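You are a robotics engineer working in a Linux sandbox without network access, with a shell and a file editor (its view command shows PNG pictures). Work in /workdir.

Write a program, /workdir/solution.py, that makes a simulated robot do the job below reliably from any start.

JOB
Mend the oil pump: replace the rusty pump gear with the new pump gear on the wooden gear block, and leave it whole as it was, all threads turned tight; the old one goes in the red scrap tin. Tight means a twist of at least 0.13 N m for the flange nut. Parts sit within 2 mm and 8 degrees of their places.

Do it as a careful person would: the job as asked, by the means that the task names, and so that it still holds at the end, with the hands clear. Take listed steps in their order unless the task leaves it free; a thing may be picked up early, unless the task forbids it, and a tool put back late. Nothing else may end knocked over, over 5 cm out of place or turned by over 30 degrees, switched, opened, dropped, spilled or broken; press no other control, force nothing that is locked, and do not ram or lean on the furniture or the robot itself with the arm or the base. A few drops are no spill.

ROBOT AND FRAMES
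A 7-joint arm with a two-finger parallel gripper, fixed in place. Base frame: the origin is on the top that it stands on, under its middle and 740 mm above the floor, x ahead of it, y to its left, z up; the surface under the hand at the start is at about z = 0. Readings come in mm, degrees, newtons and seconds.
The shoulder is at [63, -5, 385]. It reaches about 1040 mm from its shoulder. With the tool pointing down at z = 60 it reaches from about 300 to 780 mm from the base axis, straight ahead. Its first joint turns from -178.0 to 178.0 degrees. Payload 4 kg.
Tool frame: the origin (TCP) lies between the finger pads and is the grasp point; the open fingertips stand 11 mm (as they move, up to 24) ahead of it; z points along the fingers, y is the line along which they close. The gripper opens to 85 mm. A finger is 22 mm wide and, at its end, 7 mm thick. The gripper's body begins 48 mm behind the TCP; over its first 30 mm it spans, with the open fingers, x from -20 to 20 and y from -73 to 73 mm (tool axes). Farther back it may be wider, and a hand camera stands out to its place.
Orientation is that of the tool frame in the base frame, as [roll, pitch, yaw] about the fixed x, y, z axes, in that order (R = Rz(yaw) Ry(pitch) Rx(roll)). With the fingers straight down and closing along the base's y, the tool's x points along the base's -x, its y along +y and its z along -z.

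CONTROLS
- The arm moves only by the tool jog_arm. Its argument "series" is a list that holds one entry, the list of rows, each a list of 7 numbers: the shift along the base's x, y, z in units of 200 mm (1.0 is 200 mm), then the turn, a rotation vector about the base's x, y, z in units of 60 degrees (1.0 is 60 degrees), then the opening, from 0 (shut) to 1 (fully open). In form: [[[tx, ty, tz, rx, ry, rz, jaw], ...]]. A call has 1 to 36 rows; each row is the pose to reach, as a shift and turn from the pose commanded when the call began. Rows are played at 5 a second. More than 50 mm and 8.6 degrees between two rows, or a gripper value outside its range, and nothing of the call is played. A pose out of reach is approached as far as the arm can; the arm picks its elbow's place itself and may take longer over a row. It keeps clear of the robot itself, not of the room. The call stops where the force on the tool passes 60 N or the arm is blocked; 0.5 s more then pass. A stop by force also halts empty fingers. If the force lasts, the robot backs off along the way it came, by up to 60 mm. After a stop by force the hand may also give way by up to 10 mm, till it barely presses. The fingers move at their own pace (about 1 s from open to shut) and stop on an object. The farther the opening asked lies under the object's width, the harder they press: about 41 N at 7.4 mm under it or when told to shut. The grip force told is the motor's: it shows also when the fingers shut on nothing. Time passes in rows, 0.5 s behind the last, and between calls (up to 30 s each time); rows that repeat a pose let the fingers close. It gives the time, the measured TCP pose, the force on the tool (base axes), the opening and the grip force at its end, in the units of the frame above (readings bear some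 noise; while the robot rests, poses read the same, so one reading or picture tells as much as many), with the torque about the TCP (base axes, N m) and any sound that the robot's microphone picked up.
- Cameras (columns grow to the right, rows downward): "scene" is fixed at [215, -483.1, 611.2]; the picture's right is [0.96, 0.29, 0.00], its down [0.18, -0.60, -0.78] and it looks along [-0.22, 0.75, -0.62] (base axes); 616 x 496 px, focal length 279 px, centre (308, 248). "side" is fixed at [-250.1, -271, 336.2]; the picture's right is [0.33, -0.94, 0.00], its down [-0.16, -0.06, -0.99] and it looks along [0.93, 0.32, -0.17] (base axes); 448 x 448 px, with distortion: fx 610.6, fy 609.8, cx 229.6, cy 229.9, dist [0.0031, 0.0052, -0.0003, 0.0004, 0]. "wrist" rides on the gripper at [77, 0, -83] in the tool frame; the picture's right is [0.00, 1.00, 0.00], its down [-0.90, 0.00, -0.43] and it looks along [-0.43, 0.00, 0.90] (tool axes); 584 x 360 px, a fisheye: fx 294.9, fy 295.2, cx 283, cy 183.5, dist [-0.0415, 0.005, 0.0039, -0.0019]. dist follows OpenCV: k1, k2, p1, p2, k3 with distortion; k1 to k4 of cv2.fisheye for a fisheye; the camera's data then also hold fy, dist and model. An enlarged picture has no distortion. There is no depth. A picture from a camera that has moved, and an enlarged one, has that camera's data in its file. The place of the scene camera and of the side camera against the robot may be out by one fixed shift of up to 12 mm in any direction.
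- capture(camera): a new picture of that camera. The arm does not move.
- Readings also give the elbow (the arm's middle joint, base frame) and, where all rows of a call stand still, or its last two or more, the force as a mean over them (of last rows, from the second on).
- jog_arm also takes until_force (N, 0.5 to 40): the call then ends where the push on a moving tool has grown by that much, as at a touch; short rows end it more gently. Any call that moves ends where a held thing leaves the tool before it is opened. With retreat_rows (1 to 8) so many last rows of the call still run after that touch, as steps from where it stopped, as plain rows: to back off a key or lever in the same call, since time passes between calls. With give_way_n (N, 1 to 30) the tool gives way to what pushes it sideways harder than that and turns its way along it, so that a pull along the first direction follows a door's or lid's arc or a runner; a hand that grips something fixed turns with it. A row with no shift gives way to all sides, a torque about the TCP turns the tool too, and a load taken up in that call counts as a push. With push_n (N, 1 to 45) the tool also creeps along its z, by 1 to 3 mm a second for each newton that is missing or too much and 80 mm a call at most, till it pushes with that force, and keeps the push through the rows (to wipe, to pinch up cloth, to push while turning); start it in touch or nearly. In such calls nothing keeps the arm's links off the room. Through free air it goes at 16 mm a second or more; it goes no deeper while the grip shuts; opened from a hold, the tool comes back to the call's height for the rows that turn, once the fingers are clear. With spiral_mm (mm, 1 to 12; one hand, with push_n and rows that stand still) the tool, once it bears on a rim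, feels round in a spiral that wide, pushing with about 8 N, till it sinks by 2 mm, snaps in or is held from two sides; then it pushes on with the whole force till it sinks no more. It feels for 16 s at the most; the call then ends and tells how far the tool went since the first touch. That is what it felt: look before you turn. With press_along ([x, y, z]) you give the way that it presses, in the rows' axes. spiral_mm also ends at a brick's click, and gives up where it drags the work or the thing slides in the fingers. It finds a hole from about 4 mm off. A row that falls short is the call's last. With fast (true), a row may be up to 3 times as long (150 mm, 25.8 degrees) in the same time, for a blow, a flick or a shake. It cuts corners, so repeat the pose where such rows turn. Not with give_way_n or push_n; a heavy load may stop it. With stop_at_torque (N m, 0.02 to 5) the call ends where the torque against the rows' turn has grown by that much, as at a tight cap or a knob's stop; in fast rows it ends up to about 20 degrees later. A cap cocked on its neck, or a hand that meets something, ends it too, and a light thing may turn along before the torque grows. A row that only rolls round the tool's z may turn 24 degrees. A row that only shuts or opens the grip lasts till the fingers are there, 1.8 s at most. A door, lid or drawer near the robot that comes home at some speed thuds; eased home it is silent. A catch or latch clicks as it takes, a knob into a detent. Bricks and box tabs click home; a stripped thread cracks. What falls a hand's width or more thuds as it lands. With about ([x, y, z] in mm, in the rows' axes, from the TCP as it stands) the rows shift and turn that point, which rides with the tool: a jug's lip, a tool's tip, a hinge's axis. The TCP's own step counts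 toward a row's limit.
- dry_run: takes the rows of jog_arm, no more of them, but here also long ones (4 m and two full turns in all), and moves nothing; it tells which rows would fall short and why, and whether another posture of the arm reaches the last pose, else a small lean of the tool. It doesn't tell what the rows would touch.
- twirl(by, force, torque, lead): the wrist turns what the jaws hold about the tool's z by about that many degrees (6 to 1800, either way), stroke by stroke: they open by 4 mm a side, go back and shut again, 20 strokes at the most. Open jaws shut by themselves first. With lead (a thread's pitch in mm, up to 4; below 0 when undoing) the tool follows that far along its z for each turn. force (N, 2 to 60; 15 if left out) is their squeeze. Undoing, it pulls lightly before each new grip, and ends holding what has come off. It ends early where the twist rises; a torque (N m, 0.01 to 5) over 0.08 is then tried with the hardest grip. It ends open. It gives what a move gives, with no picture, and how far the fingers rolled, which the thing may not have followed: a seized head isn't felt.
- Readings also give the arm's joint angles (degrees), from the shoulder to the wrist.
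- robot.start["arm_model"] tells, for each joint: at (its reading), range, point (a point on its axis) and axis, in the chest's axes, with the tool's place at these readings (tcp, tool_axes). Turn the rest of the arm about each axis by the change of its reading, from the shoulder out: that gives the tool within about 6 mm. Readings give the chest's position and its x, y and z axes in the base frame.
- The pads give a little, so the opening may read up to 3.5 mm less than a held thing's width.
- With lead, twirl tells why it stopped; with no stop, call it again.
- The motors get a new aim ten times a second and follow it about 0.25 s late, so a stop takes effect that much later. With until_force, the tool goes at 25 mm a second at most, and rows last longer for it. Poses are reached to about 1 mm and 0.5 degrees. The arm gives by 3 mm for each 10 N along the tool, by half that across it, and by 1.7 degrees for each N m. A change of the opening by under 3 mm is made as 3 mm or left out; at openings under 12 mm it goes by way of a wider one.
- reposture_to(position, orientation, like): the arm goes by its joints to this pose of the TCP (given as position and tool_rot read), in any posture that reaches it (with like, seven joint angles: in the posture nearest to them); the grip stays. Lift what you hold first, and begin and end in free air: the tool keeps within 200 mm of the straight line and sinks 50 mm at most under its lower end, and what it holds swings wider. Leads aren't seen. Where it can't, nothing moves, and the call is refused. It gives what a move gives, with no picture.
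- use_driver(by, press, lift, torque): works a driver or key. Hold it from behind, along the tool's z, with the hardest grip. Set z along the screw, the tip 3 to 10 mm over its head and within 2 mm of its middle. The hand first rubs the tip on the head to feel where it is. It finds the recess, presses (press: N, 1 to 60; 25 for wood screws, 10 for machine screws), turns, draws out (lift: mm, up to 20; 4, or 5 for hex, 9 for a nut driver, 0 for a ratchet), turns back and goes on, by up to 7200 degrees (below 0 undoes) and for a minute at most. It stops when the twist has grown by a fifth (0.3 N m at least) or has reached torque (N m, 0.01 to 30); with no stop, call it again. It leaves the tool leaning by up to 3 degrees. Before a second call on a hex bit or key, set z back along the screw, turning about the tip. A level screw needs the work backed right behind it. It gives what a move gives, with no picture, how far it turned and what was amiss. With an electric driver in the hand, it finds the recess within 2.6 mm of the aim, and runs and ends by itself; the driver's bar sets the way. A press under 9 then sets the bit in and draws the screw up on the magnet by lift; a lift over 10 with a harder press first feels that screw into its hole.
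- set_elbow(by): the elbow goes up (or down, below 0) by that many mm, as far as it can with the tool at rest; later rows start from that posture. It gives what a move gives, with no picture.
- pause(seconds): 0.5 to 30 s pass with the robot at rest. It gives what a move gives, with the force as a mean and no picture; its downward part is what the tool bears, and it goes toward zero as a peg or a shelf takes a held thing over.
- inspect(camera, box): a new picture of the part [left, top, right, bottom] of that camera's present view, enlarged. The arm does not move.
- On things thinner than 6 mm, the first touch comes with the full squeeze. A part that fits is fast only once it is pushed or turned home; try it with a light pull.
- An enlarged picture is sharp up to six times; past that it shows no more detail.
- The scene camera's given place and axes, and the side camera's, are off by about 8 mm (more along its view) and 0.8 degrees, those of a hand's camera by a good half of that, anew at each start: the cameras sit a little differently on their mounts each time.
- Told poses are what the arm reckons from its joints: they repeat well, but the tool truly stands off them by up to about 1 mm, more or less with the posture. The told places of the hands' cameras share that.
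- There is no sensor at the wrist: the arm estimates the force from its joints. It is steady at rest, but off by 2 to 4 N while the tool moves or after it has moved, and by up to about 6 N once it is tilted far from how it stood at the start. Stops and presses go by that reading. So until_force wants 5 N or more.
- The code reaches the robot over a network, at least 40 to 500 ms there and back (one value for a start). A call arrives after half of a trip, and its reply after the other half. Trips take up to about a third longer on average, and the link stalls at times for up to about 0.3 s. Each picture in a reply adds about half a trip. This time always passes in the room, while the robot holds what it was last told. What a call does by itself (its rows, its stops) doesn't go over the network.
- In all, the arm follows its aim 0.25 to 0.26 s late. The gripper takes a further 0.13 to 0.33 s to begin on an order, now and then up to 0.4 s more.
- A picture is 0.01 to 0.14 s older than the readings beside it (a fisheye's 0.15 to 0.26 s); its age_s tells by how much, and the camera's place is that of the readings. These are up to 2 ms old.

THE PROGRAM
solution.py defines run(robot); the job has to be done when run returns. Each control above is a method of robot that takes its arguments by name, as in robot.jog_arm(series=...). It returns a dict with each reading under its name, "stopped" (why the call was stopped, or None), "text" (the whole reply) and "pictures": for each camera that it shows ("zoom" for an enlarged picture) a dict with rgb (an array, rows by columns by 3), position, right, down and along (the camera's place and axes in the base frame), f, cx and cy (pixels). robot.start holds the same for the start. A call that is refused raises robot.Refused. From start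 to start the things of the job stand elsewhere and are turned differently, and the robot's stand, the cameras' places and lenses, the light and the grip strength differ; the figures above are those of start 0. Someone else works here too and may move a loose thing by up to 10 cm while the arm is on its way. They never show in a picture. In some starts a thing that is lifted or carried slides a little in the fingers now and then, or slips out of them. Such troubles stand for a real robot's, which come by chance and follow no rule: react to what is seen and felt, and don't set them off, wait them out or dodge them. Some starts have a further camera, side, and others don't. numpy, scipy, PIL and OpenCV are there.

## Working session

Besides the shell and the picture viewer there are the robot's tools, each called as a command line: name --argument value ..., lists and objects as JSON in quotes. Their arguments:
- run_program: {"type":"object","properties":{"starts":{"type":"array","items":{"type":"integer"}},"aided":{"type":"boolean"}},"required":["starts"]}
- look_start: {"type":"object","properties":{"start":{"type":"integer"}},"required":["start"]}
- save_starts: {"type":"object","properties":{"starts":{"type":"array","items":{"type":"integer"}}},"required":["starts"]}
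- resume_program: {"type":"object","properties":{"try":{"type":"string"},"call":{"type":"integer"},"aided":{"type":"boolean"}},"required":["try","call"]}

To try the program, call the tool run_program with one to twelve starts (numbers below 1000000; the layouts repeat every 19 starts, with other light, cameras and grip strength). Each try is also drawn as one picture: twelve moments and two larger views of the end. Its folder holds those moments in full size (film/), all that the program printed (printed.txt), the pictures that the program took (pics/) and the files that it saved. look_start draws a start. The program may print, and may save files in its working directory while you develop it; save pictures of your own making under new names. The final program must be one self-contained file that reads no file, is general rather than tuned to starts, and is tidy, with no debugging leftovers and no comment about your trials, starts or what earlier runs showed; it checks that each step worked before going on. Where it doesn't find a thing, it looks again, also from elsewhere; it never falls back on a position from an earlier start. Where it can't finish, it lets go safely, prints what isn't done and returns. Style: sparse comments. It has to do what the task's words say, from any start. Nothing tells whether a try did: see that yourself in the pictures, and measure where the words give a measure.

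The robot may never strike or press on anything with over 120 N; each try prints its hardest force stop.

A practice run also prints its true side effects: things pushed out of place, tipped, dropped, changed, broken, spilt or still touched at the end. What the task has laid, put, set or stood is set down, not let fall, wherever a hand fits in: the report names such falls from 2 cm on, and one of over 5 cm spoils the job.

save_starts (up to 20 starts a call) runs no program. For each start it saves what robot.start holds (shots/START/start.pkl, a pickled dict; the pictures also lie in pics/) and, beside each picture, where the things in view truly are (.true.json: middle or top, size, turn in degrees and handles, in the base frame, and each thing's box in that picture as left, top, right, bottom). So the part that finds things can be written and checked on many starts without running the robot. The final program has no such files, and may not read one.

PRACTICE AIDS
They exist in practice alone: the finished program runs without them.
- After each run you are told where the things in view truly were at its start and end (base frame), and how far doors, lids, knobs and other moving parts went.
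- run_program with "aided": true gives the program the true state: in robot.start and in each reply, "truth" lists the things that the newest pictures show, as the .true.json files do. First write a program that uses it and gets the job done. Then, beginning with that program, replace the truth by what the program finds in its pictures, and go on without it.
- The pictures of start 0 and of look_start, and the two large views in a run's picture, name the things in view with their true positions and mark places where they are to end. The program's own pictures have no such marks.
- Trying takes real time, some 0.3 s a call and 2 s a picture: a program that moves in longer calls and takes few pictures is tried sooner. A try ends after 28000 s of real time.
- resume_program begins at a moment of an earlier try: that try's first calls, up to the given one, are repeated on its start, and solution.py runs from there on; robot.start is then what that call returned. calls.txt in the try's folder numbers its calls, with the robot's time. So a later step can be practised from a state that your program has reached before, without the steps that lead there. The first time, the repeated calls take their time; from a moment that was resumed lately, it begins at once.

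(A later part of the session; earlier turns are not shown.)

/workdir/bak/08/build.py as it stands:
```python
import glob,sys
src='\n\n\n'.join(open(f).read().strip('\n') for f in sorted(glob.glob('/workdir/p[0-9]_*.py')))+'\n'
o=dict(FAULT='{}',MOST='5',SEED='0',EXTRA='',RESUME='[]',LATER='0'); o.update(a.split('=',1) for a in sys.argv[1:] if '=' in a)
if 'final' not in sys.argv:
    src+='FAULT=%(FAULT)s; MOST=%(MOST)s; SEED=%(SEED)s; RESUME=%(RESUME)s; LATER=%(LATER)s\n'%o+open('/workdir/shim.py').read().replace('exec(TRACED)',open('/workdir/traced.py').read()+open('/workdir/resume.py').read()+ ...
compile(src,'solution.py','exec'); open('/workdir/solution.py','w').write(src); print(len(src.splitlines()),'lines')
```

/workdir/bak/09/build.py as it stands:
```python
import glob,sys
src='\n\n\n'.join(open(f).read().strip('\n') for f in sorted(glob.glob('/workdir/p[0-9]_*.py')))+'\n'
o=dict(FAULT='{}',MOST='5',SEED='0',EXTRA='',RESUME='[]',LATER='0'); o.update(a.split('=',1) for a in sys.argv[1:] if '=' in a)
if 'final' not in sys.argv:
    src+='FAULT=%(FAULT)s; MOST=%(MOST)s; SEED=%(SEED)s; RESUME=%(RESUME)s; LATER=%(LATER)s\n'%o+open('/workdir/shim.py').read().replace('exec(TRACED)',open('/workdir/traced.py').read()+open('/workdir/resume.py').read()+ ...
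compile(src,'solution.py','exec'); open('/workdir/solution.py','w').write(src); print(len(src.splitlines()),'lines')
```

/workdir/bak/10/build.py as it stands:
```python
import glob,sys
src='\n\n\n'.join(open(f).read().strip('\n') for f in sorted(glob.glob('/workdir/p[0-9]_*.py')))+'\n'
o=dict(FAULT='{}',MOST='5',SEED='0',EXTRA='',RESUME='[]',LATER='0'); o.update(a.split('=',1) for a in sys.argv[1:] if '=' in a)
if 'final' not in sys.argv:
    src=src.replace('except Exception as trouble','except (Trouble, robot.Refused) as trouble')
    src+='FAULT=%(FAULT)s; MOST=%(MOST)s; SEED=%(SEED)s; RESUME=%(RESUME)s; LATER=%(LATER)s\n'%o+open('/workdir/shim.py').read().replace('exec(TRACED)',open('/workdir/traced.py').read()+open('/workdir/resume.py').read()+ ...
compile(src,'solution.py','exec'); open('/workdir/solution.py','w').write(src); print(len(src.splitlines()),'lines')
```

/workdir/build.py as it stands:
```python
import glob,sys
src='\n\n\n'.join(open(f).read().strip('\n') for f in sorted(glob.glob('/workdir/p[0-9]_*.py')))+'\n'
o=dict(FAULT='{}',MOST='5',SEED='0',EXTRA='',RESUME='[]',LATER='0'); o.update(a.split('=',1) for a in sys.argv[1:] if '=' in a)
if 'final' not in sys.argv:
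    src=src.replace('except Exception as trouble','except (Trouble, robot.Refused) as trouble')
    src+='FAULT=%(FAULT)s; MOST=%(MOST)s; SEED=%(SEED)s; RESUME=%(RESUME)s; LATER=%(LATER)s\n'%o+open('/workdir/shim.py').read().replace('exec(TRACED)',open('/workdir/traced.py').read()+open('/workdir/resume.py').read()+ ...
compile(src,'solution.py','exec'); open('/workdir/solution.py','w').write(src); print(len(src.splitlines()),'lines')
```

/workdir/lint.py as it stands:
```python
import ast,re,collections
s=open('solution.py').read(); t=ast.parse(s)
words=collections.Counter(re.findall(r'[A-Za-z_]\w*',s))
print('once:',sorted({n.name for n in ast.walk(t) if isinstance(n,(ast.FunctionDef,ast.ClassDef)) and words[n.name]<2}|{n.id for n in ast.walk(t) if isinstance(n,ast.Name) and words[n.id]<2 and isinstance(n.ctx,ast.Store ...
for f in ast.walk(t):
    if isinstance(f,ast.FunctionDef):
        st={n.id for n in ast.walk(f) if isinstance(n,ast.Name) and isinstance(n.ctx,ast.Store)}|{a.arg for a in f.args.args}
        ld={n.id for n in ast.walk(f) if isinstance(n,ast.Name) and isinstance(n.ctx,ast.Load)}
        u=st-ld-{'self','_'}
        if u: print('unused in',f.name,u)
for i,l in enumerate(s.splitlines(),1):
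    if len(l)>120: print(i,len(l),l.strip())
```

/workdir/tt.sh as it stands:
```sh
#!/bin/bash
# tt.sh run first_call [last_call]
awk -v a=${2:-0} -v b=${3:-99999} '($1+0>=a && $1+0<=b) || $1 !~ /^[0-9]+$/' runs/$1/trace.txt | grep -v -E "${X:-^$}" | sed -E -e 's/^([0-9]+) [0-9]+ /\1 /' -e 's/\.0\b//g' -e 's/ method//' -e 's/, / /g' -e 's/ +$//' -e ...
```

```bash
cd /workdir && python build.py final && python lint.py; wc solution.py; sed -n 1,420p solution.py
```

```text
1784 lines
once: ['__matmul__', 'run']
 1784  9664 83863 solution.py
"""Mend the oil pump: take it apart, swap the rusty gear for the new one, and rebuild it."""
import itertools
from collections import namedtuple
from functools import cached_property, lru_cache

import cv2
import numpy as np
from scipy import ndimage
from scipy.spatial.transform import Rotation

UP = np.array([0.0, 0.0, 1.0])
EYE = np.eye(3)
OPEN = 85.0


class Trouble(Exception):
    """The job cannot go on."""


# ---------------------------------------------------------------- geometry

def wrap(angle, period=360):
    return (angle + period / 2) % period - period / 2


def unit(angle):
    return np.array([np.cos(np.radians(angle)), np.sin(np.radians(angle)), 0.0])


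def heading(v):
    return float(np.degrees(np.arctan2(v[1], v[0])))


def flat(p, z=0.0):
    return np.array([p[0], p[1], z], float)


def norm(v):
    return np.linalg.norm(v, axis=-1)


def turn(v):
    return Rotation.from_rotvec(np.asarray(v, float), degrees=True).as_matrix()


def rotvec(R):
    return Rotation.from_matrix(R).as_rotvec(degrees=True)


def spin(angle):
    return turn(angle * UP)


def lean(axis):
    return float(np.degrees(np.arccos(np.clip(axis[2], -1, 1))))


def down(yaw):
    """Tool axes with the fingers straight down and the camera on the side of yaw."""
    return np.column_stack([unit(yaw), unit(yaw - 90), -UP])


def blurred(image, sigma):
    return cv2.GaussianBlur(np.float32(image), (0, 0), sigma)


def depth(mask):
    """How far inside a mask each cell lies."""
    return ndimage.distance_transform_edt(mask)


def grown(mask, radius):
    return depth(~mask) <= radius


def grid(*axes):
    return np.stack(np.meshgrid(*axes, indexing="ij"), -1).reshape(-1, len(axes)).astype(float)


def box_points(low, high, step):
    return grid(*[np.linspace(a, b, int(np.ceil((b - a) / step)) + 1) for a, b in zip(low, high)])


class Pose(namedtuple("Pose", "p R")):
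    def __matmul__(self, other):
        return Pose(self.at(other.p), self.R @ other.R)

    def at(self, points):
        return np.asarray(points, float) @ self.R.T + self.p

    def shifted(self, shift):
        return Pose(self.p + shift, self.R)

    @property
    def inv(self):
        return Pose(-self.R.T @ self.p, self.R.T)

    @property
    def yaw(self):
        return heading(self.R[:, 0])

    @property
    def axis(self):
        return self.R[:, 2]


# ---------------------------------------------------------------- shapes

def circle(radius, x=0.0, y=0.0, corners=40, start=0.0):
    a = np.radians(start + np.arange(corners) * 360 / corners)
    return np.column_stack([x + radius * np.cos(a), y + radius * np.sin(a)])


def rounded(length, width, radius):
    a = np.radians(np.linspace(0, 90, 7))
    quarter = np.column_stack([length / 2 + radius * (np.cos(a) - 1), width / 2 + radius * (np.sin(a) - 1)])
    return np.vstack([quarter, quarter[::-1] * [-1, 1], -quarter, quarter[::-1] * [1, -1]])


class Shape:
    """A solid made of prisms, with the edges that a camera sees of it."""
    CELL = 0.5

    def __init__(self, half, low, high, spacing):
        self.corner = np.array([-half[0] - 1.0, -half[1] - 1.0, low - 1.0])
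        size = np.array([2 * half[0], 2 * half[1], high - low]) + 2
        self.solid = np.zeros(np.ceil(size / self.CELL).astype(int), bool)
        self.spacing = spacing
        self.points, self.tangents = np.zeros((0, 3)), np.zeros((0, 3))
        self.cylinders = []
        self.hull = np.zeros((0, 3))

    def fill(self, outline, z0, z1, solid=True):
        mask = np.zeros(self.solid.shape[:2], np.uint8)
        cells = (outline - self.corner[:2]) / self.CELL - 0.5
        cv2.fillPoly(mask, [np.round(cells[:, ::-1] * 16).astype(np.int32)], 1, shift=4)
        mask = (cv2.erode if solid else cv2.dilate)(mask, np.ones((3, 3), np.uint8))
        k0, k1 = ((np.array([z0 + 0.4, z1 - 0.4]) - self.corner[2]) / self.CELL).round().astype(int)
        self.solid[mask > 0, max(k0 - 2 * (not solid), 0):k1 + 2 * (not solid)] = solid
        if solid:
            self.hull = np.vstack([self.hull] + [np.c_[outline, np.full(len(outline), z)] for z in (z0, z1)])

    @cached_property
    def skin(self):
        coarse = self.solid[::2, ::2, ::2]
        return (np.argwhere(coarse & ~ndimage.binary_erosion(coarse)) * 2 + 0.5) * self.CELL + self.corner

    def stroke(self, path):
        path = np.asarray(path, float)
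        steps = np.diff(path, axis=0)
        ends = np.r_[0, np.cumsum(norm(steps))]
        count = max(1, round(ends[-1] / self.spacing))
        along = (np.arange(count) + 0.5) * ends[-1] / count
        i = np.searchsorted(ends, along) - 1
        tangents = steps[i] / norm(steps[i])[:, None]
        self.points = np.vstack([self.points, path[i] + tangents * (along - ends[i])[:, None]])
        self.tangents = np.vstack([self.tangents, tangents])

    def ring(self, outline, *heights):
        for z in heights:
            self.stroke([(x, y, z) for x, y in np.vstack([outline, outline[:1]])])

    def cylinder(self, radius, z0, z1, x=0.0):
        self.fill(circle(radius, x), z0, z1)
        self.cylinders.append((x, radius, np.arange(z0 + 1, z1 - 0.5, self.spacing)))

    def edges(self, eye, most):
        """Edge points and their directions that are in sight from eye (own frame)."""
        points, tangents = [self.points], [self.tangents]
        for x, radius, heights in self.cylinders:
            d = eye[:2] - (x, 0)
            if norm(d) > 3 * radius:
                for side in (-1, 1):
                    foot = radius * unit(heading(d) + side * np.degrees(np.arccos(radius / norm(d)))) + (x, 0, 0)
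                    points.append(foot + heights[:, None] * UP)
                    tangents.append(np.tile(UP, (len(heights), 1)))
        some = slice(None, None, len(self.points) // (2 * most) + 1)
        points, tangents = np.vstack(points)[some], np.vstack(tangents)[some]
        rays = (eye - points) / norm(eye - points)[:, None]
        probes = points[:, None] + rays[:, None] * (0.8 + np.arange(30) ** 1.22)[:, None]
        cells = np.clip(((probes - self.corner) / self.CELL).astype(int), 0, np.array(self.solid.shape) - 1)
        seen = ~self.solid[cells[..., 0], cells[..., 1], cells[..., 2]].any(1)
        seen &= np.abs((rays * tangents).sum(1)) < 0.96
        return points[seen], tangents[seen]


# ---------------------------------------------------------------- pictures

def finger_tip(width):
    """How far the fingertips stand ahead of the TCP."""
    return 24.3 - 57.15 * (1 - np.sqrt(1 - (width / 114.3 - 0.103) ** 2))


def finger_boxes(width):
    """Boxes (tool frame) round the pad, the finger and the links on the +y side."""
    y, z = width / 2, finger_tip(width)
    return [((-11, y, z - 38), (11, y + 7, z)),
            ((-8, y + 7, z - 45), (8, y + 15, z - 3)),
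            ((-20, y, z - 60), (20, y + 30, z - 36)),
            ((-20, min(y, 12), -85), (20, max(y + 32, 62), z - 55))]


class View:
    """A picture with its camera and its field of edge directions."""

    def __init__(self, picture, mount=None, tool=None, width=None):
        self.rgb = np.asarray(picture["rgb"])
        self.lens = {k: v for k, v in picture.items() if k != "rgb"}
        axes = np.column_stack([picture["right"], picture["down"], picture["along"]])
        self.told = Pose(np.array(picture["position"], float) if tool is None else tool.p,
                         Rotation.from_matrix(axes).as_matrix())
        self.camera = self.told if mount is None else self.told @ mount
        self.clear = np.ones(self.rgb.shape[:2], np.uint8)
        if tool is not None:
            self.hide_fingers(tool, width)
        self.height_at = None

    def hide_fingers(self, tool, width):
        for (low, high), side in itertools.product(finger_boxes(width), (1, -1)):
            pixels = self.project(tool.at(box_points(low, high, 15) * (1, side, 1)))
            cv2.fillConvexPoly(self.clear, cv2.convexHull(np.clip(pixels, -5000, 5000).astype(np.int32)), 0)
        self.clear = cv2.erode(self.clear, np.ones((9, 9), np.uint8))

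    def project(self, points):
        return np.stack(lens_pixels(self.lens, *np.moveaxis(self.camera.inv.at(points), -1, 0)), -1)

    def scale(self, point):
        """Pixels per mm at a point."""
        return self.lens["f"] / max(self.camera.inv.at(point)[2], 20.0)

    def sample(self, image, pixels):
        table = np.atleast_2d(pixels).astype(np.float32)
        values = cv2.remap(image, table.reshape(-1, *table.shape[-2:]), None, cv2.INTER_LINEAR)
        return values.reshape(pixels.shape[:-1] + image.shape[2:])

    def shows(self, pixels):
        h, w = self.clear.shape
        u, v = np.moveaxis(np.clip(pixels, -1, 9999).round().astype(int), -1, 0)
        return (u > 2) & (v > 2) & (u < w - 3) & (v < h - 3) & (self.clear[v.clip(0, h - 1), u.clip(0, w - 1)] > 0)

    def sees(self, points):
        """Which points are in the picture with nothing known before them."""
        seen = self.shows(self.project(points))
        if self.height_at:
            rays = points[:, None] + (self.camera.p - points)[:, None] * np.geomspace(0.015, 0.6, 16)[:, None]
            seen &= (self.height_at(rays) < rays[..., 2] + 1.5).all(1)
        return seen

    @lru_cache(maxsize=7)
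    def tensor(self):
        image = blurred(np.log(np.float32(self.rgb) + 25), 1.0)
        gx, gy = (cv2.Sobel(image, cv2.CV_32F, *d, scale=1 / 8) for d in ((1, 0), (0, 1)))
        products = (gx * gx - gy * gy, 2 * gx * gy, gx * gx + gy * gy)
        return np.dstack([product.sum(2) * self.clear for product in products])

    @lru_cache(maxsize=19)
    def field(self, blur):
        """Edge direction as a double-angle vector whose length saturates at 1."""
        tensor = blurred(self.tensor(), blur)
        power = tensor[..., 2]
        floor = 2 * np.median(power[self.clear > 0]) + 0.024 * np.sqrt(blurred(power, 2 * blur + 3))
        return tensor[..., :2] / (power + floor + 1e-5)[..., None]

    def field_at(self, point, blur):
        """The field, blurred by so many mm at a point."""
        return self.field(max(1.0, round(2 * blur * self.scale(point)) / 2))

    def outline(self, shape, pose, most=1000):
        """Edge points of a shape at a pose: place, pixel and normal in the picture."""
        points, tangents = shape.edges(pose.inv.at(self.camera.p), most)
        points = pose.at(points)
        pixels = self.project(points)
        along = self.project(points + 0.2 * tangents @ pose.R.T) - pixels
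        return points, pixels, along[:, ::-1] * (-1, 1) / (norm(along)[:, None] + 1e-9)

    @lru_cache(maxsize=6)
    def colours(self):
        """Colours with the cast of the light taken out, as logarithms."""
        image = np.log(blurred(self.rgb, 0.8) + 6)
        tint = image - image.mean(2, keepdims=True)
        lit = (self.clear > 0) & (image.mean(2) > 3.6)
        return image - np.median(tint[lit] if lit.any() else tint[0], axis=0)

    def vividness(self, points):
        colours = self.sample(self.colours(), self.project(points))
        return np.median(norm(colours - colours.mean(-1, keepdims=True)))

    def tinted(self, points, test):
        """Which points show a colour that passes a test of its red, green and blue logarithms."""
        pixels = self.project(points)
        return test(*np.moveaxis(self.sample(self.colours(), pixels), -1, 0)) & self.shows(pixels)


def green(r, g, b):
    return (g - r > 0.25) & (g > b)


def red(r, g, b):
    return (r - g > 0.55) & (g - b < 0.25)


def lens_pixels(lens, x, y, z):
    if lens.get("model") == "fisheye":
        r = np.hypot(x, y) + 1e-6
        t = np.arctan2(r, z)
        k = t * (1 + sum(float(c) * t ** (2 * i + 2) for i, c in enumerate(lens["dist"]))) / r
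    else:
        k = 1 / np.maximum(z, 1e-3)
    return (x * k * float(lens["f"]) + float(lens["cx"] - 0.5),
            y * k * float(lens.get("fy", lens["f"])) + float(lens["cy"] - 0.5))


def doubled(normals):
    return np.column_stack([normals[:, 0] ** 2 - normals[:, 1] ** 2, 2 * normals[:, 0] * normals[:, 1]])


def leverage(normals):
    """Weights for a field's values along an outline that give little credit to an even grain."""
    weights = doubled(normals) - 0.9 * doubled(normals).mean(0)
    return np.float32(weights / (weights * doubled(normals)).sum(1).mean())


def edge_gaps(view, shape, pose, reach):
    """For each edge point: the gap (mm) to the likeliest edge in the picture, its weight and its gradient."""
    points, pixels, normals = view.outline(shape, pose)
    seen = view.sees(points)
    points, pixels, normals = points[seen], pixels[seen], normals[seen]
    if len(points) < 8:
        return np.zeros((0, 3)), np.zeros((0, 3)), np.zeros(0), np.zeros(0)
    scale = view.scale(pose.p)
    span = max(2.0, reach * scale)
    steps = np.arange(-np.ceil(2 * span) - 1, np.ceil(2 * span) + 2)
    profile = (view.sample(view.field(1.0), pixels[:, None] + normals[:, None] * steps[:, None])
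               * doubled(normals)[:, None]).sum(2)
    left, mid, right = profile[:, :-2], profile[:, 1:-1], profile[:, 2:]
    merit = mid * ((mid >= left) & (mid > right)) * np.exp(-0.5 * (steps[1:-1] / span) ** 2)
    best = np.arange(len(points)), merit.argmax(1)
    bend = np.minimum(left[best] + right[best] - 2 * mid[best], -1e-6)
    gaps = steps[1:-1][best[1]] + np.clip(0.5 * (left[best] - right[best]) / bend, -0.5, 0.5)
    slopes = np.column_stack([((view.project(points + 0.1 * d) - pixels) * normals).sum(1) for d in EYE]) * 10
    return points, slopes / scale, gaps / scale, np.clip(merit[best], 0, 1) ** 2


def agreement(views, shape, pose):
    """How well the pictures bear out a shape at a pose: about 0 for chance, 1 at best."""
    total, count, wanted = 0.0, 0, 0
    for view in views:
        points, pixels, normals = view.outline(shape, pose)
        seen = view.sees(points)
        if seen.any():
            total += (view.sample(view.field_at(pose.p, 0.2), pixels[seen]) * leverage(normals[seen])).sum()
        count, wanted = count + seen.sum(), wanted + len(seen)
    return total / max(count, 0.4 * wanted, 1)


def patch(centre, half, step, axes=EYE[:2]):
    """A square of points round a centre."""
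    offsets = np.arange(-round(half / step), round(half / step) + 1) * step
    return (grid(offsets, offsets) @ axes + centre).reshape(len(offsets), -1, 3)


def stack(places, heights):
    return np.concatenate([places + z * UP for z in heights], axis=1)


def best_of(rated, count=None):
    return sorted(rated, key=lambda item: -item[0])[:count]


def search(views, shape, turns, places, most=140):
    """The likeliest pose of a shape for each turn among a patch of places, with its score; best first."""
    centre, blur = places.mean((0, 1)), 0.6 * norm(np.diff(places[:, 0], axis=0)).min()
    shifts = (places - centre).reshape(-1, 3)
    found = []
    for R in turns:
        pose, total, count = Pose(centre, R), np.zeros(len(shifts)), 1
        for view in views:
            points, _, normals = view.outline(shape, pose, most)
            if len(points):
                local, moved = np.float32(view.camera.inv.at(points)), np.float32(shifts @ view.camera.R)
                pixels = lens_pixels(view.lens, *[moved[:, i, None] + local[:, i] for i in range(3)])
                field = cv2.remap(view.field_at(centre, blur), *pixels, cv2.INTER_LINEAR)
                total += field.reshape(len(shifts), -1) @ leverage(normals).ravel()
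                count += len(points)
        best = total.argmax()
        found.append((total[best] / count, pose.shifted(shifts[best])))
    return best_of(found)


def fit(views, shape, pose, slack, axes=EYE, reach=2.0):
    """Pull a shape's edges onto the pictures; slack: play in mm and degrees along and about axes."""
    start, stiffness = pose, 1 / np.maximum(np.asarray(slack, float), 1e-3) ** 2
    for span in np.geomspace(reach, 0.35, 9):
        moved = np.r_[(pose.p - start.p) @ axes, rotvec(pose.R @ start.R.T) @ axes]
        normal, push = np.diag(stiffness), -stiffness * moved
        for view in views:
            points, slopes, gaps, weights = edge_gaps(view, shape, pose, span)
            rows = np.hstack([slopes @ axes, np.radians(np.cross(points - pose.p, slopes)) @ axes])
            weighted = rows.T * weights / (0.3 + span * span)
            normal, push = normal + weighted @ rows, push + weighted @ gaps
        step = np.linalg.solve(normal, push)
        pose = Pose(pose.p + axes @ step[:3], turn(axes @ step[3:]) @ pose.R)
    return pose


def calibrate(views, shape, pose, mount):
    """Find an upright shape's place and the hand camera's mount together."""
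    nominal = mount
    turns, places = [spin(pose.yaw + a) for a in (-2, 0, 2)], stack(patch(pose.p, 24, 1.5), range(-20, 21, 4))
    seen = np.concatenate([search([view], shape, turns, places)[0][1].p for view in views])
    rows = np.vstack([np.c_[EYE[:, :2], -view.camera.R] for view in views])
    weights = np.ones(len(seen))
    for _ in range(6):
        solution = np.linalg.lstsq(rows * weights[:, None], seen * weights, rcond=None)[0]
        weights = np.repeat(1 / (2 + norm((seen - rows @ solution).reshape(-1, 3))), 3)
    pose, mount = Pose(flat(solution), pose.R), mount @ Pose(solution[2:], EYE)
    stiffness = 1 / np.array([100, 100, 1e-3, 1e-3, 1e-3, 100, 6, 6, 6, 0.6, 0.6, 0.6]) ** 2
    for span in np.geomspace(3, 0.35, 14):
        error = nominal.inv @ mount
        normal, push = np.diag(stiffness), -stiffness * np.r_[np.zeros(6), error.p, rotvec(error.R)]
```

```bash
cd /workdir && ls runs/038_start101; for s in 100 101; do echo == $s; ./tt.sh 038_start$s 0 | grep -n -i -E "lose|left the tool|right|hunt|drag" | head -30; done
```

```text
calls.txt
film
film.png
log.pkl
pics
printed.txt
solution.py
trace.txt
== 100
28:164  ! the held thing left the tool  [530.5 205 120.7] w38.9
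30:164  lose wear plate
31:166  hunt wear plate [530.5 205 47.7]
47:197  hunt new gear [508.1 281.3 27.3]
== 101
38:168  hunt new gear [441.9 230.7 28.6]
45:197  right new gear
48:276  hunt new gear [554.2 415.1 26.3]
52:286  right new gear
55:292  hunt new gear [544.2 415.1 22.7]
61:303  ! the held thing left the tool thud [534.3 362.3 161.4] w0.0
63:303  lose new gear
64:305  hunt new gear [550.3 384.1 24]
71:334  right new gear
74:340  hunt new gear [534.2 415.1 28]
```

```bash
cd /workdir && sed -n 420,900p solution.py
```

```text
        normal, push = np.diag(stiffness), -stiffness * np.r_[np.zeros(6), error.p, rotvec(error.R)]
        for view in views:
            camera = view.camera = view.told @ mount
            points, slopes, gaps, weights = edge_gaps(view, shape, pose, span)
            rows = np.hstack([slopes, np.radians(np.cross(points - pose.p, slopes)), -slopes @ camera.R,
                              -np.radians(np.cross(points - camera.p, slopes)) @ camera.R])
            weighted = rows.T * weights / (0.3 + span * span)
            normal, push = normal + weighted @ rows, push + weighted @ gaps
        step = np.linalg.solve(normal, push)
        pose, mount = Pose(pose.p + step[:3], spin(step[5]) @ pose.R), mount @ Pose(step[6:9], turn(step[9:]))
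    for view in views:
        view.camera = view.told @ mount
    return pose, mount


# ---------------------------------------------------------------- the pump and its parts

STUD_X, GEAR_X = 56.0, 18.0
GEAR_Z, PLATE_Z, COVER_Z, NUT_Z, STUD_TOP = 42.0, 54.5, 57.0, 76.0, 92.0
PITCH = 1.5
LID = rounded(140, 55.8, 16.3)


def base_shape():
    shape = Shape((96, 51), 0, STUD_TOP, 2.5)
    shape.fill(rounded(190, 100, 1), 0, 10)
    shape.ring(rounded(190, 100, 1), 10)
    shape.fill(rounded(140, 50.8, 17), 10, 52)
    shape.ring(rounded(140, 50.8, 17), 10.1)
    for x in (-STUD_X, STUD_X):
        shape.fill(circle(5, x), 52, STUD_TOP)
        shape.ring(circle(3.8, x), STUD_TOP)
    return shape


def add_cover(shape, z):
    shape.fill(LID, z, z + 19)
    shape.ring(LID, z + 19)
    for x in (-GEAR_X, GEAR_X):
        shape.fill(circle(10, x), z + 19, z + 23)
        shape.ring(circle(10, x), z + 23)
        shape.ring(circle(11.4, x), z + 19)
    return shape


def whole_pump_shape():
    shape = add_cover(base_shape(), COVER_Z)
    shape.fill(LID, 52, COVER_Z)
    for x in (-STUD_X, STUD_X):
        shape.fill(circle(10, x), NUT_Z, NUT_Z + 12)
    return shape


def open_pump_shape():
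    shape = base_shape()
    shape.fill(rounded(18, 76, 1), 16, 34)
    for x, y in grid((-83, 83), (-38, 38)):
        shape.fill(circle(7, x, y), 10, 15)
    return shape


def cover_shape():
    shape = add_cover(Shape((71, 29), 0, 23, 2.5), 0)
    shape.ring(LID, 0)
    for side in (-1, 1):
        shape.ring(circle(5.8, side * STUD_X), 0, 19)
        shape.ring(circle(7, side * GEAR_X), 0)
    return shape


def plate_shape():
    shape = Shape((71, 29), -2.5, 2.5, 2.5)
    shape.fill(LID, -2.5, 2.5)
    shape.ring(LID, -2.5, 2.5)
    for x, radius in ((-STUD_X, 5.9), (-GEAR_X, 7.5), (GEAR_X, 7.5), (STUD_X, 5.9)):
        shape.fill(circle(radius, x), -2.5, 2.5, solid=False)
        shape.ring(circle(radius, x), -2.5, 2.5)
    return shape


def nut_shape():
    shape, hexagon = Shape((11, 11), 0, 12, 1.0), circle(9.55, corners=6)
    shape.fill(circle(10.4), 0, 2)
    shape.ring(circle(10.4), 0)
    shape.fill(hexagon, 2, 12)
    shape.ring(hexagon, 12)
    for x, y in hexagon:
        shape.stroke([(x, y, 3), (x, y, 12)])
    shape.fill(circle(5), 0, 12, solid=False)
    shape.ring(circle(5), 0, 12)
    return shape


def gear_teeth():
    flank = np.array([(12.3, 1.2, 0), (16.5, 1.2, 0), (20.9, 0.2, 0)])
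    tooth = np.vstack([flank * (1, -1, 1), flank[::-1], 12.3 * unit(18)])
    return np.vstack([tooth @ spin(a).T for a in range(0, 360, 36)])[:, :2]


def gear_face_shape():
    """The upper end of a gear: all that shows of it in its pocket."""
    shape = Shape((21, 21), -28, 28, 1.5)
    shape.fill(gear_teeth(), -10, 10)
    shape.ring(gear_teeth(), 10)
    shape.cylinder(6.5, 10, 28)
    shape.ring(circle(5.5), 28)
    return shape


def gear_shape():
    shape = gear_face_shape()
    shape.ring(gear_teeth(), -10)
    for a in range(0, 360, 36):
        shape.stroke([20.9 * unit(a) + z * UP for z in (-10, 10)])
    shape.cylinder(6.5, -28, -10)
    shape.ring(circle(5.5), -28)
    shape.ring(circle(6.5), -10, 10)
    return shape


def tin_shape():
    shape = Shape((61, 51), 0, 35, 3.0)
    shape.fill(rounded(121, 101, 10), 0, 35)
    shape.fill(rounded(112, 92, 7), 5, 35, solid=False)
    shape.ring(rounded(120, 100, 10), 34)
    shape.ring(rounded(114, 94, 7), 35)
    return shape


def grounded(shape, R):
    """The pose in which a shape so turned touches the table."""
    return Pose(-(shape.hull @ R[2]).min() * UP, R)


def tipped(tilts, yaws, rolls=(0,)):
    return [spin(yaw) @ turn((0, tilt, 0)) @ spin(roll) for tilt in tilts for yaw in yaws for roll in rolls]


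def attitudes(step, most, rolls):
    """Rotations that lean an axis every way, by up to most degrees, and roll about it."""
    return [turn(tilt * unit(way)) @ spin(roll) for tilt in range(0, most + 1, step) for roll in rolls
            for way in np.linspace(0, 360, max(1, round(360 * unit(tilt)[1] / step)), endpoint=False)]


# tool: the tool's pose in the part's frame; true: the grip holds the part as it is to be fitted
Grip = namedtuple("Grip", "tool width true cost")


class Part:
    """A loose part. Its pose is sure once it has been seen there and not let go or lost since.

    plain: the agreement at which it counts as seen; room: discs of bare table that it needs;
    rests, odd_rests, perches: how it may be turned on the flat, against other things and over its seat;
    stages: the leans from which it does not fall back; anchors: where a makeshift grip may take it;
    ends: where it may be caught on a stud or in a bore.
    """

    def __init__(self, name, shape, pose, seat, grey=True):
        self.name, self.shape, self.pose, self.seat, self.grey = name, shape, pose, seat, grey
        self.sure = pose is not None
        self.misses = []
        self.size, self.middle = norm(shape.hull).max(), shape.skin[:, 2].mean()
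        self.step, self.leeway = np.clip(self.size / 16, 1.3, 3.5), max(30, 0.85 * self.size)

    def top(self, pose):
        return pose.at(self.shape.hull)[:, 2].max()

    def bottom(self, pose):
        return pose.at(self.shape.hull)[:, 2].min()

    def flipped(self, pose):
        return pose @ Pose(2 * self.middle * UP, turn((180, 0, 0)))

    def facing_up(self, pose):
        """The same pose, told with the upper end up, or else towards the arm, if both ends are alike."""
        return self.flipped(pose) if self.ends_alike and pose.axis @ (UP - 0.25 * unit(heading(pose.p))) < 0 else pose

    def true_grip(self, x, tips, yaw):
        return Grip(Pose(np.array([x, 0, tips + finger_tip(self.width)]), down(yaw)), self.width, True, abs(x))

    def makeshift_grips(self, pose, swerves=(0,), sides=(0, -6, 6)):
        """Grips on a part that lies badly or in a tight spot."""
        pitches = range(-45, 46, 15)
        for yaw, swerve, pitch, bank in itertools.product(self.grip_yaws(pose), swerves, pitches, self.banks):
            R = pose.R.T @ spin(yaw + swerve) @ turn((bank, pitch, 0)) @ down(0)
            points = self.shape.skin[::len(self.shape.skin) // 4000 + 1] @ R
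            for anchor, side, bite in itertools.product(self.anchors, sides, self.bites):
                tips = np.asarray(anchor) @ R + (side, 0, bite)
                span = pinch(points - tips)
                if span is not None:
                    width = span[1] - span[0]
                    tool = Pose(R @ (tips + (0, np.mean(span), -finger_tip(width))), R)
                    cost = 2 * lean(-R[:, 2]) + norm(anchor[:2]) + abs(side) + abs(bank) - 2 * bite + width / 2
                    yield Grip(tool, width, False, cost)


def pinch(points):
    """Where pads would stop on points (in tool axes, from the fingertips); None if they would not hold."""
    x, _, z = points.T
    between = points[(np.abs(x) < 12.5) & (z < 1.5)]
    if len(between) < 20 or z[np.abs(x) < 22].min() < -34:
        return None
    span = between[:, 1].min(), between[:, 1].max()
    padded = between[(np.abs(between[:, 0]) < 9.5) & (between[:, 2] < -1.5)]
    contacts = [padded[np.abs(padded[:, 1] - y) < 0.9, ::2] for y in span]
    if min(map(len, contacts)) and norm(contacts[0].mean(0) - contacts[1].mean(0)) < max(0.3 * np.ptp(span), 4) < 21:
        return span
    return None


class Lid(Part):
    """The cover or the wear plate, gripped across its width."""
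    width, plain, room, stages, facet = 56, 0.48, ((-45, 42), (0, 58), (45, 42)), (0, 15, 57, 76, 90), 90
    rests = tipped([0], range(0, 180, 5))
    odd_rests = attitudes(15, 60, range(0, 180, 7)) + tipped((75, 90), range(0, 360, 6), (0, 90))
    perches, banks, bites = attitudes(5, 15, [0]), (0, -15, 15, -30, 30), (3, 6, 9, 13, 18)

    def __init__(self, name, shape, seat, tips, ends_alike, grey):
        super().__init__(name, shape, seat, seat, grey)
        self.tips, self.ends_alike = tips, ends_alike
        self.anchors = [(x, y, self.middle) for x in (0, 18, -18, 36, -36, 48, -48) for y in (0, 18, -18)]
        self.ends = [(x, 0, self.middle) for x in (STUD_X, -STUD_X)]

    def grips(self):
        return [self.true_grip(x, self.tips, yaw) for x in (0, 10, -10, 20, -20, 30, -30) for yaw in (0, 180)]

    def grip_yaws(self, pose):
        yaw = pose.yaw if abs(pose.R[2, 0]) < 0.7 else heading(pose.R[:, 1]) + 90
        return yaw, yaw + 180


class Round(Part):
    banks, bites, facet = (0,), (1, 3, 5, 7), 1

    def grip_yaws(self, pose):
        return np.arange(0, 360, 30) + (heading(pose.axis) if 10 < lean(pose.axis) < 170 else pose.yaw)


class Gear(Round):
    """Gripped by the upper end of its shaft."""
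    width, plain, room, stages, ends_alike = 13, 0.35, ((0, 50),), (0, 53, 90), True
    rests = tipped([0], range(0, 36, 6)) + tipped([53], range(0, 360, 10), [18]) + tipped([90], range(0, 180, 10), [18])
    odd_rests, perches = attitudes(13, 91, (0, 12, 24)), attitudes(9, 27, (0, 9, 18, 27))
    anchors = [(0, 0, z) for z in (23, 0, -23)] + [15 * unit(a) for a in range(0, 360, 60)]
    ends = [(0, 0, -28)]

    def grips(self):
        return [self.true_grip(0, 13, yaw) for yaw in range(0, 360, 18)]


class Nut(Round):
    """Gripped by its hexagon, above the flange."""
    width, plain, room, stages, ends_alike = 17, 0.45, ((0, 38),), (0, 15, 30, 101, 120), False
    rests = tipped((0, 180), range(0, 60, 10)) + tipped([98], range(0, 360, 12), (0, 30))
    odd_rests, perches = attitudes(20, 180, (0, 20, 40)), attitudes(10, 20, (0, 15, 30, 45))
    anchors = ends = [(0, 0, 6)]

    def grips(self):
        return [self.true_grip(0, 4, yaw) for yaw in range(30, 360, 60)]


# ---------------------------------------------------------------- arm and hand camera

UPPER_ARM, FOREARM, WRIST = 421.0, 314.0, 310.0
MID_REACH = 480.0


class Slipped(Exception):
    """The held part has left the fingers."""


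class Blocked(Trouble):
    """The arm met something where it expected free air."""


def tilt_and_yaw(R):
    axis = np.cross(-UP, R[:, 2])
    tilt = axis / max(norm(axis), 1e-9) * lean(-R[:, 2])
    return tilt, heading((turn(-tilt) @ R)[:, 0])


def apart(a, b):
    return norm(a.p - b.p) + 0.5 * norm(rotvec(a.R @ b.R.T))


def between(start, goal, step=38.0):
    shift, rotation = goal.p - start.p, rotvec(goal.R @ start.R.T)
    count = int(np.ceil(max(1, norm(shift) / step, norm(rotation) / 8)))
    return [Pose(start.p + shift * t, turn(rotation * t) @ start.R) for t in np.arange(1, count + 1) / count]


class Arm:
    """Turns absolute poses into the robot's rows, which count from the commanded pose (aim)."""

    def __init__(self, robot):
        self.robot = robot
        self.hub = flat(robot.start["arm_model"]["point"][0])
        self.shoulder = flat(self.hub, robot.start["chest position"][2] + robot.start["arm_model"]["point"][1][2])
        self.held_width, self.squeeze = None, 0.0
        self.read(robot.start, reset=True)
        self.jaw = OPEN

    def read(self, reply, reset=False):
        self.reply, self.width = reply, reply["width"]
        self.pose = Pose(np.array(reply["position"], float),
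                         Rotation.from_euler("xyz", reply["tool_rot"], degrees=True).as_matrix())
        if reset:
            self.aim = self.pose
        if self.held_width and ("left the tool" in (reply["stopped"] or "") or self.width < 0.6 * self.held_width):
            self.held_width = None
            raise Slipped
        return reply

    def rows(self, poses, jaws):
        return [[[float(v) for v in (*(pose.p - self.aim.p) / 200, *rotvec(pose.R @ self.aim.R.T) / 60, jaw / OPEN)]
                 for pose, jaw in zip(poses, jaws)]]

    def play(self, poses, jaw=None, **guards):
        """Run through poses; False if the call was stopped or fell short."""
        jaws = np.broadcast_to(self.jaw if jaw is None else jaw, len(poses))
        for i in range(0, len(poses), 36):
            reply = self.robot.jog_arm(series=self.rows(poses[i:i + 36], jaws[i:i + 36]), **guards)
            self.aim, self.jaw = poses[i:i + 36][-1], jaws[i:i + 36][-1]
            ended = bool(reply["stopped"]) or "out of reach" in reply["text"]
            self.read(reply, reset=ended)
            if ended:
                return False
        return True

    def fly(self, poses, jaw=None):
        """Run through poses in free air, and keep the aim in step with the readings; False if it fell short."""
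        jaws = np.broadcast_to(self.jaw if jaw is None else jaw, len(poses))
        way = [self.aim] + poses
        arrived = self.play(poses + poses[-1:], np.r_[jaws, jaws[-1]])
        if self.reply["stopped"]:
            back = way[:max(1, np.argmin([apart(pose, self.pose) for pose in way]))][::-1]
            self.play(between(self.aim, back[0]) + back)
            raise Blocked("the arm was stopped on its way")
        share = 1.0 if norm(self.pose.p - self.aim.p) > 3 else 0.3
        self.aim = Pose(self.aim.p + share * (self.pose.p - self.aim.p),
                        turn(share * rotvec(self.pose.R @ self.aim.R.T)) @ self.aim.R)
        return arrived

    def feel(self, goal, force=7):
        """Go straight to goal; False if something was touched first."""
        return self.play(between(self.aim, goal, 15), until_force=force)

    def spiral(self):
        """Feel round for the hole under what the tool bears on."""
        still = self.rows([self.aim] * 2, [self.jaw] * 2)
        self.read(self.robot.jog_arm(series=still, push_n=8, spiral_mm=3), reset=True)

    def grip(self, width):
        self.held_width = None
        self.play([self.aim], width)
        self.squeeze = max(self.squeeze, self.reply["grasp_force"])

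    def bearing(self, point):
        return heading(point - self.hub)

    def radius(self, point):
        return norm(point[..., :2] - self.hub[:2])

    def stretch(self, point):
        """How far a point lies from the middle of the arm's reach, inwards or outwards."""
        return np.abs(self.radius(point) - MID_REACH)

    def within_reach(self, point):
        far = np.interp(point[2], (140, 220, 330), (725, 700, 650))
        return self.hub + np.clip(self.radius(point), 285, far) * unit(self.bearing(point)) + point[2] * UP

    def roll(self, pose):
        """About where the last joint stands at a pose."""
        return wrap(tilt_and_yaw(pose.R)[1] - self.bearing(pose.p))

    def at_ease(self, pose):
        """Whether the elbow and the wrist keep off their stops at a pose."""
        line = pose.p - WRIST * pose.axis - self.shoulder
        span = norm(line)
        if not 241 + lean(-pose.axis) / 2 < span < UPPER_ARM + FOREARM - 5:
            return False
        along, across = (span ** 2 + FOREARM ** 2 - UPPER_ARM ** 2) / (2 * span), line * line[2] / span ** 2 - UP
        forearm = along * line / span + np.sqrt(FOREARM ** 2 - along ** 2) * across / norm(across)
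        return forearm @ pose.axis > FOREARM * unit(108)[0]

    def reaches(self, *poses):
        return "would fall short" not in self.robot.dry_run(series=self.rows(poses, [self.jaw] * len(poses)))

    def arc(self, start, goal):
        """Poses round the arm's foot that never wind the wrist past its stop."""
        joint = self.reply["joint angles"][6]
        ends = np.array([[self.bearing(end.p), self.radius(end.p), end.p[2], self.roll(end), *tilt_and_yaw(end.R)[0]]
                         for end in (start, goal)])
        ends[0, 3] = joint + wrap(ends[0, 3] - joint)
        span = ends[1] - ends[0]
        length = norm([np.radians(span[0]) * ends[:, 1].max(), span[1], span[2]])
        count = int(np.ceil(max(1, length / 38, (abs(span[0] + span[3]) + norm(span[4:])) / 8)))
        return [Pose(self.hub + radius * unit(bearing) + z * UP, turn(tilt) @ down(bearing + roll))
                for bearing, radius, z, roll, *tilt in np.linspace(*ends, count + 1)[1:]]

    def travel(self, goal, level, jaw=None, rise=38):
        """Up to level, across, and down to goal."""
        for _ in range(4):
            start, end = (Pose(flat(pose.p, max(level, pose.p[2])), pose.R) for pose in (self.aim, goal))
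            if level > 200:
                start = Pose(self.within_reach(start.p), start.R)
            lift = between(self.aim, start, rise) if start.p[2] > self.aim.p[2] + 0.5 else []
            path = self.arc(start, end) + (between(end, goal) if end.p[2] > goal.p[2] else [])
            if self.fly(lift + path, [self.jaw] * len(lift) + [self.jaw if jaw is None else jaw] * len(path)):
                return
            if apart(self.pose, goal) < 6:
                return
            self.ease()
        raise Blocked("the arm does not reach where it has to go")

    def ease(self):
        """A small step away from the stops: up, more upright and towards the middle of the reach."""
        tilt, yaw = tilt_and_yaw(self.aim.R)
        step = 10 * UP + 5 * np.sign(MID_REACH - self.radius(self.aim.p)) * unit(self.bearing(self.aim.p))
        self.fly(between(self.aim, Pose(self.aim.p + step, turn(0.8 * tilt) @ down(yaw))))

    def unwind(self, bearing):
        """Go back to the plain posture, at that bearing, if the wrist has flipped; True if it had."""
        if max(abs(self.reply["joint angles"][i]) for i in (2, 4)) < 92:
            return False
        level = max(180, self.aim.p[2])
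        try:
            self.travel(Pose(self.hub + 285 * unit(bearing) + 180 * UP, down(bearing)), level, OPEN)
        except Blocked:
            if self.pose.p[2] < 175:
                raise
        try:
            self.read(self.robot.reposture_to(position=self.reply["position"], orientation=self.reply["tool_rot"],
                                              like=[bearing, 22, 0, 134, 0, 25, 0]), reset=True)
        except self.robot.Refused:
            pass
        return True


class Eye:
    """The hand camera, hung on the tool pose that the arm tells."""

    def __init__(self, arm):
        self.arm = arm
        self.wide = View(arm.robot.start["pictures"]["wrist"])
        self.seat = arm.pose.inv @ self.wide.camera
        self.mount = Pose(self.wide.camera.R.T @ (self.wide.camera.p - arm.pose.p), EYE)

    def view(self, reply, name):
        return View(reply["pictures"][name], self.mount, self.arm.pose, self.arm.width)

    def capture(self):
        return self.view(self.arm.robot.capture(camera="wrist"), "wrist")

    def zoom(self, centre, half):
        size = np.array(self.wide.rgb.shape[1::-1])
        low = np.clip(centre - half, 0, np.maximum(size - 2 * half, 0))
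        box = [int(v) for v in (*low, *np.minimum(low + 2 * half, size))]
        return self.view(self.arm.robot.inspect(camera="wrist", box=box), "zoom")

    def look(self, point, radius):
        """An enlarged view of a ball of that radius."""
        self.wide.camera = Pose(self.arm.pose.p, self.arm.pose.R @ self.seat.R) @ self.mount
        half = self.wide.lens["f"] * np.arctan(radius / norm(point - self.wide.camera.p))
        return self.zoom(self.wide.project(point), max(half, 49))

    def tiles(self):
        size = np.array(self.wide.rgb.shape[1::-1])
        return [self.zoom(size / 2 + shift, 100) for shift in grid((-92, 92), (-80, 80))]


# ---------------------------------------------------------------- the table

class Survey:
    """Maps of the table, a cell a millimetre, from sets of pictures taken at several places."""

    def __init__(self, looks, centre, half):
        self.looks, self.corner = looks, flat(centre) - (half, half, 0)
        self.cells = np.float32(patch(flat(centre), half, 1))
        textures, tints, seen = map(np.array, zip(*map(self.mosaic, looks)))
        # Only what lies in the table's plane looks alike from every place.
```

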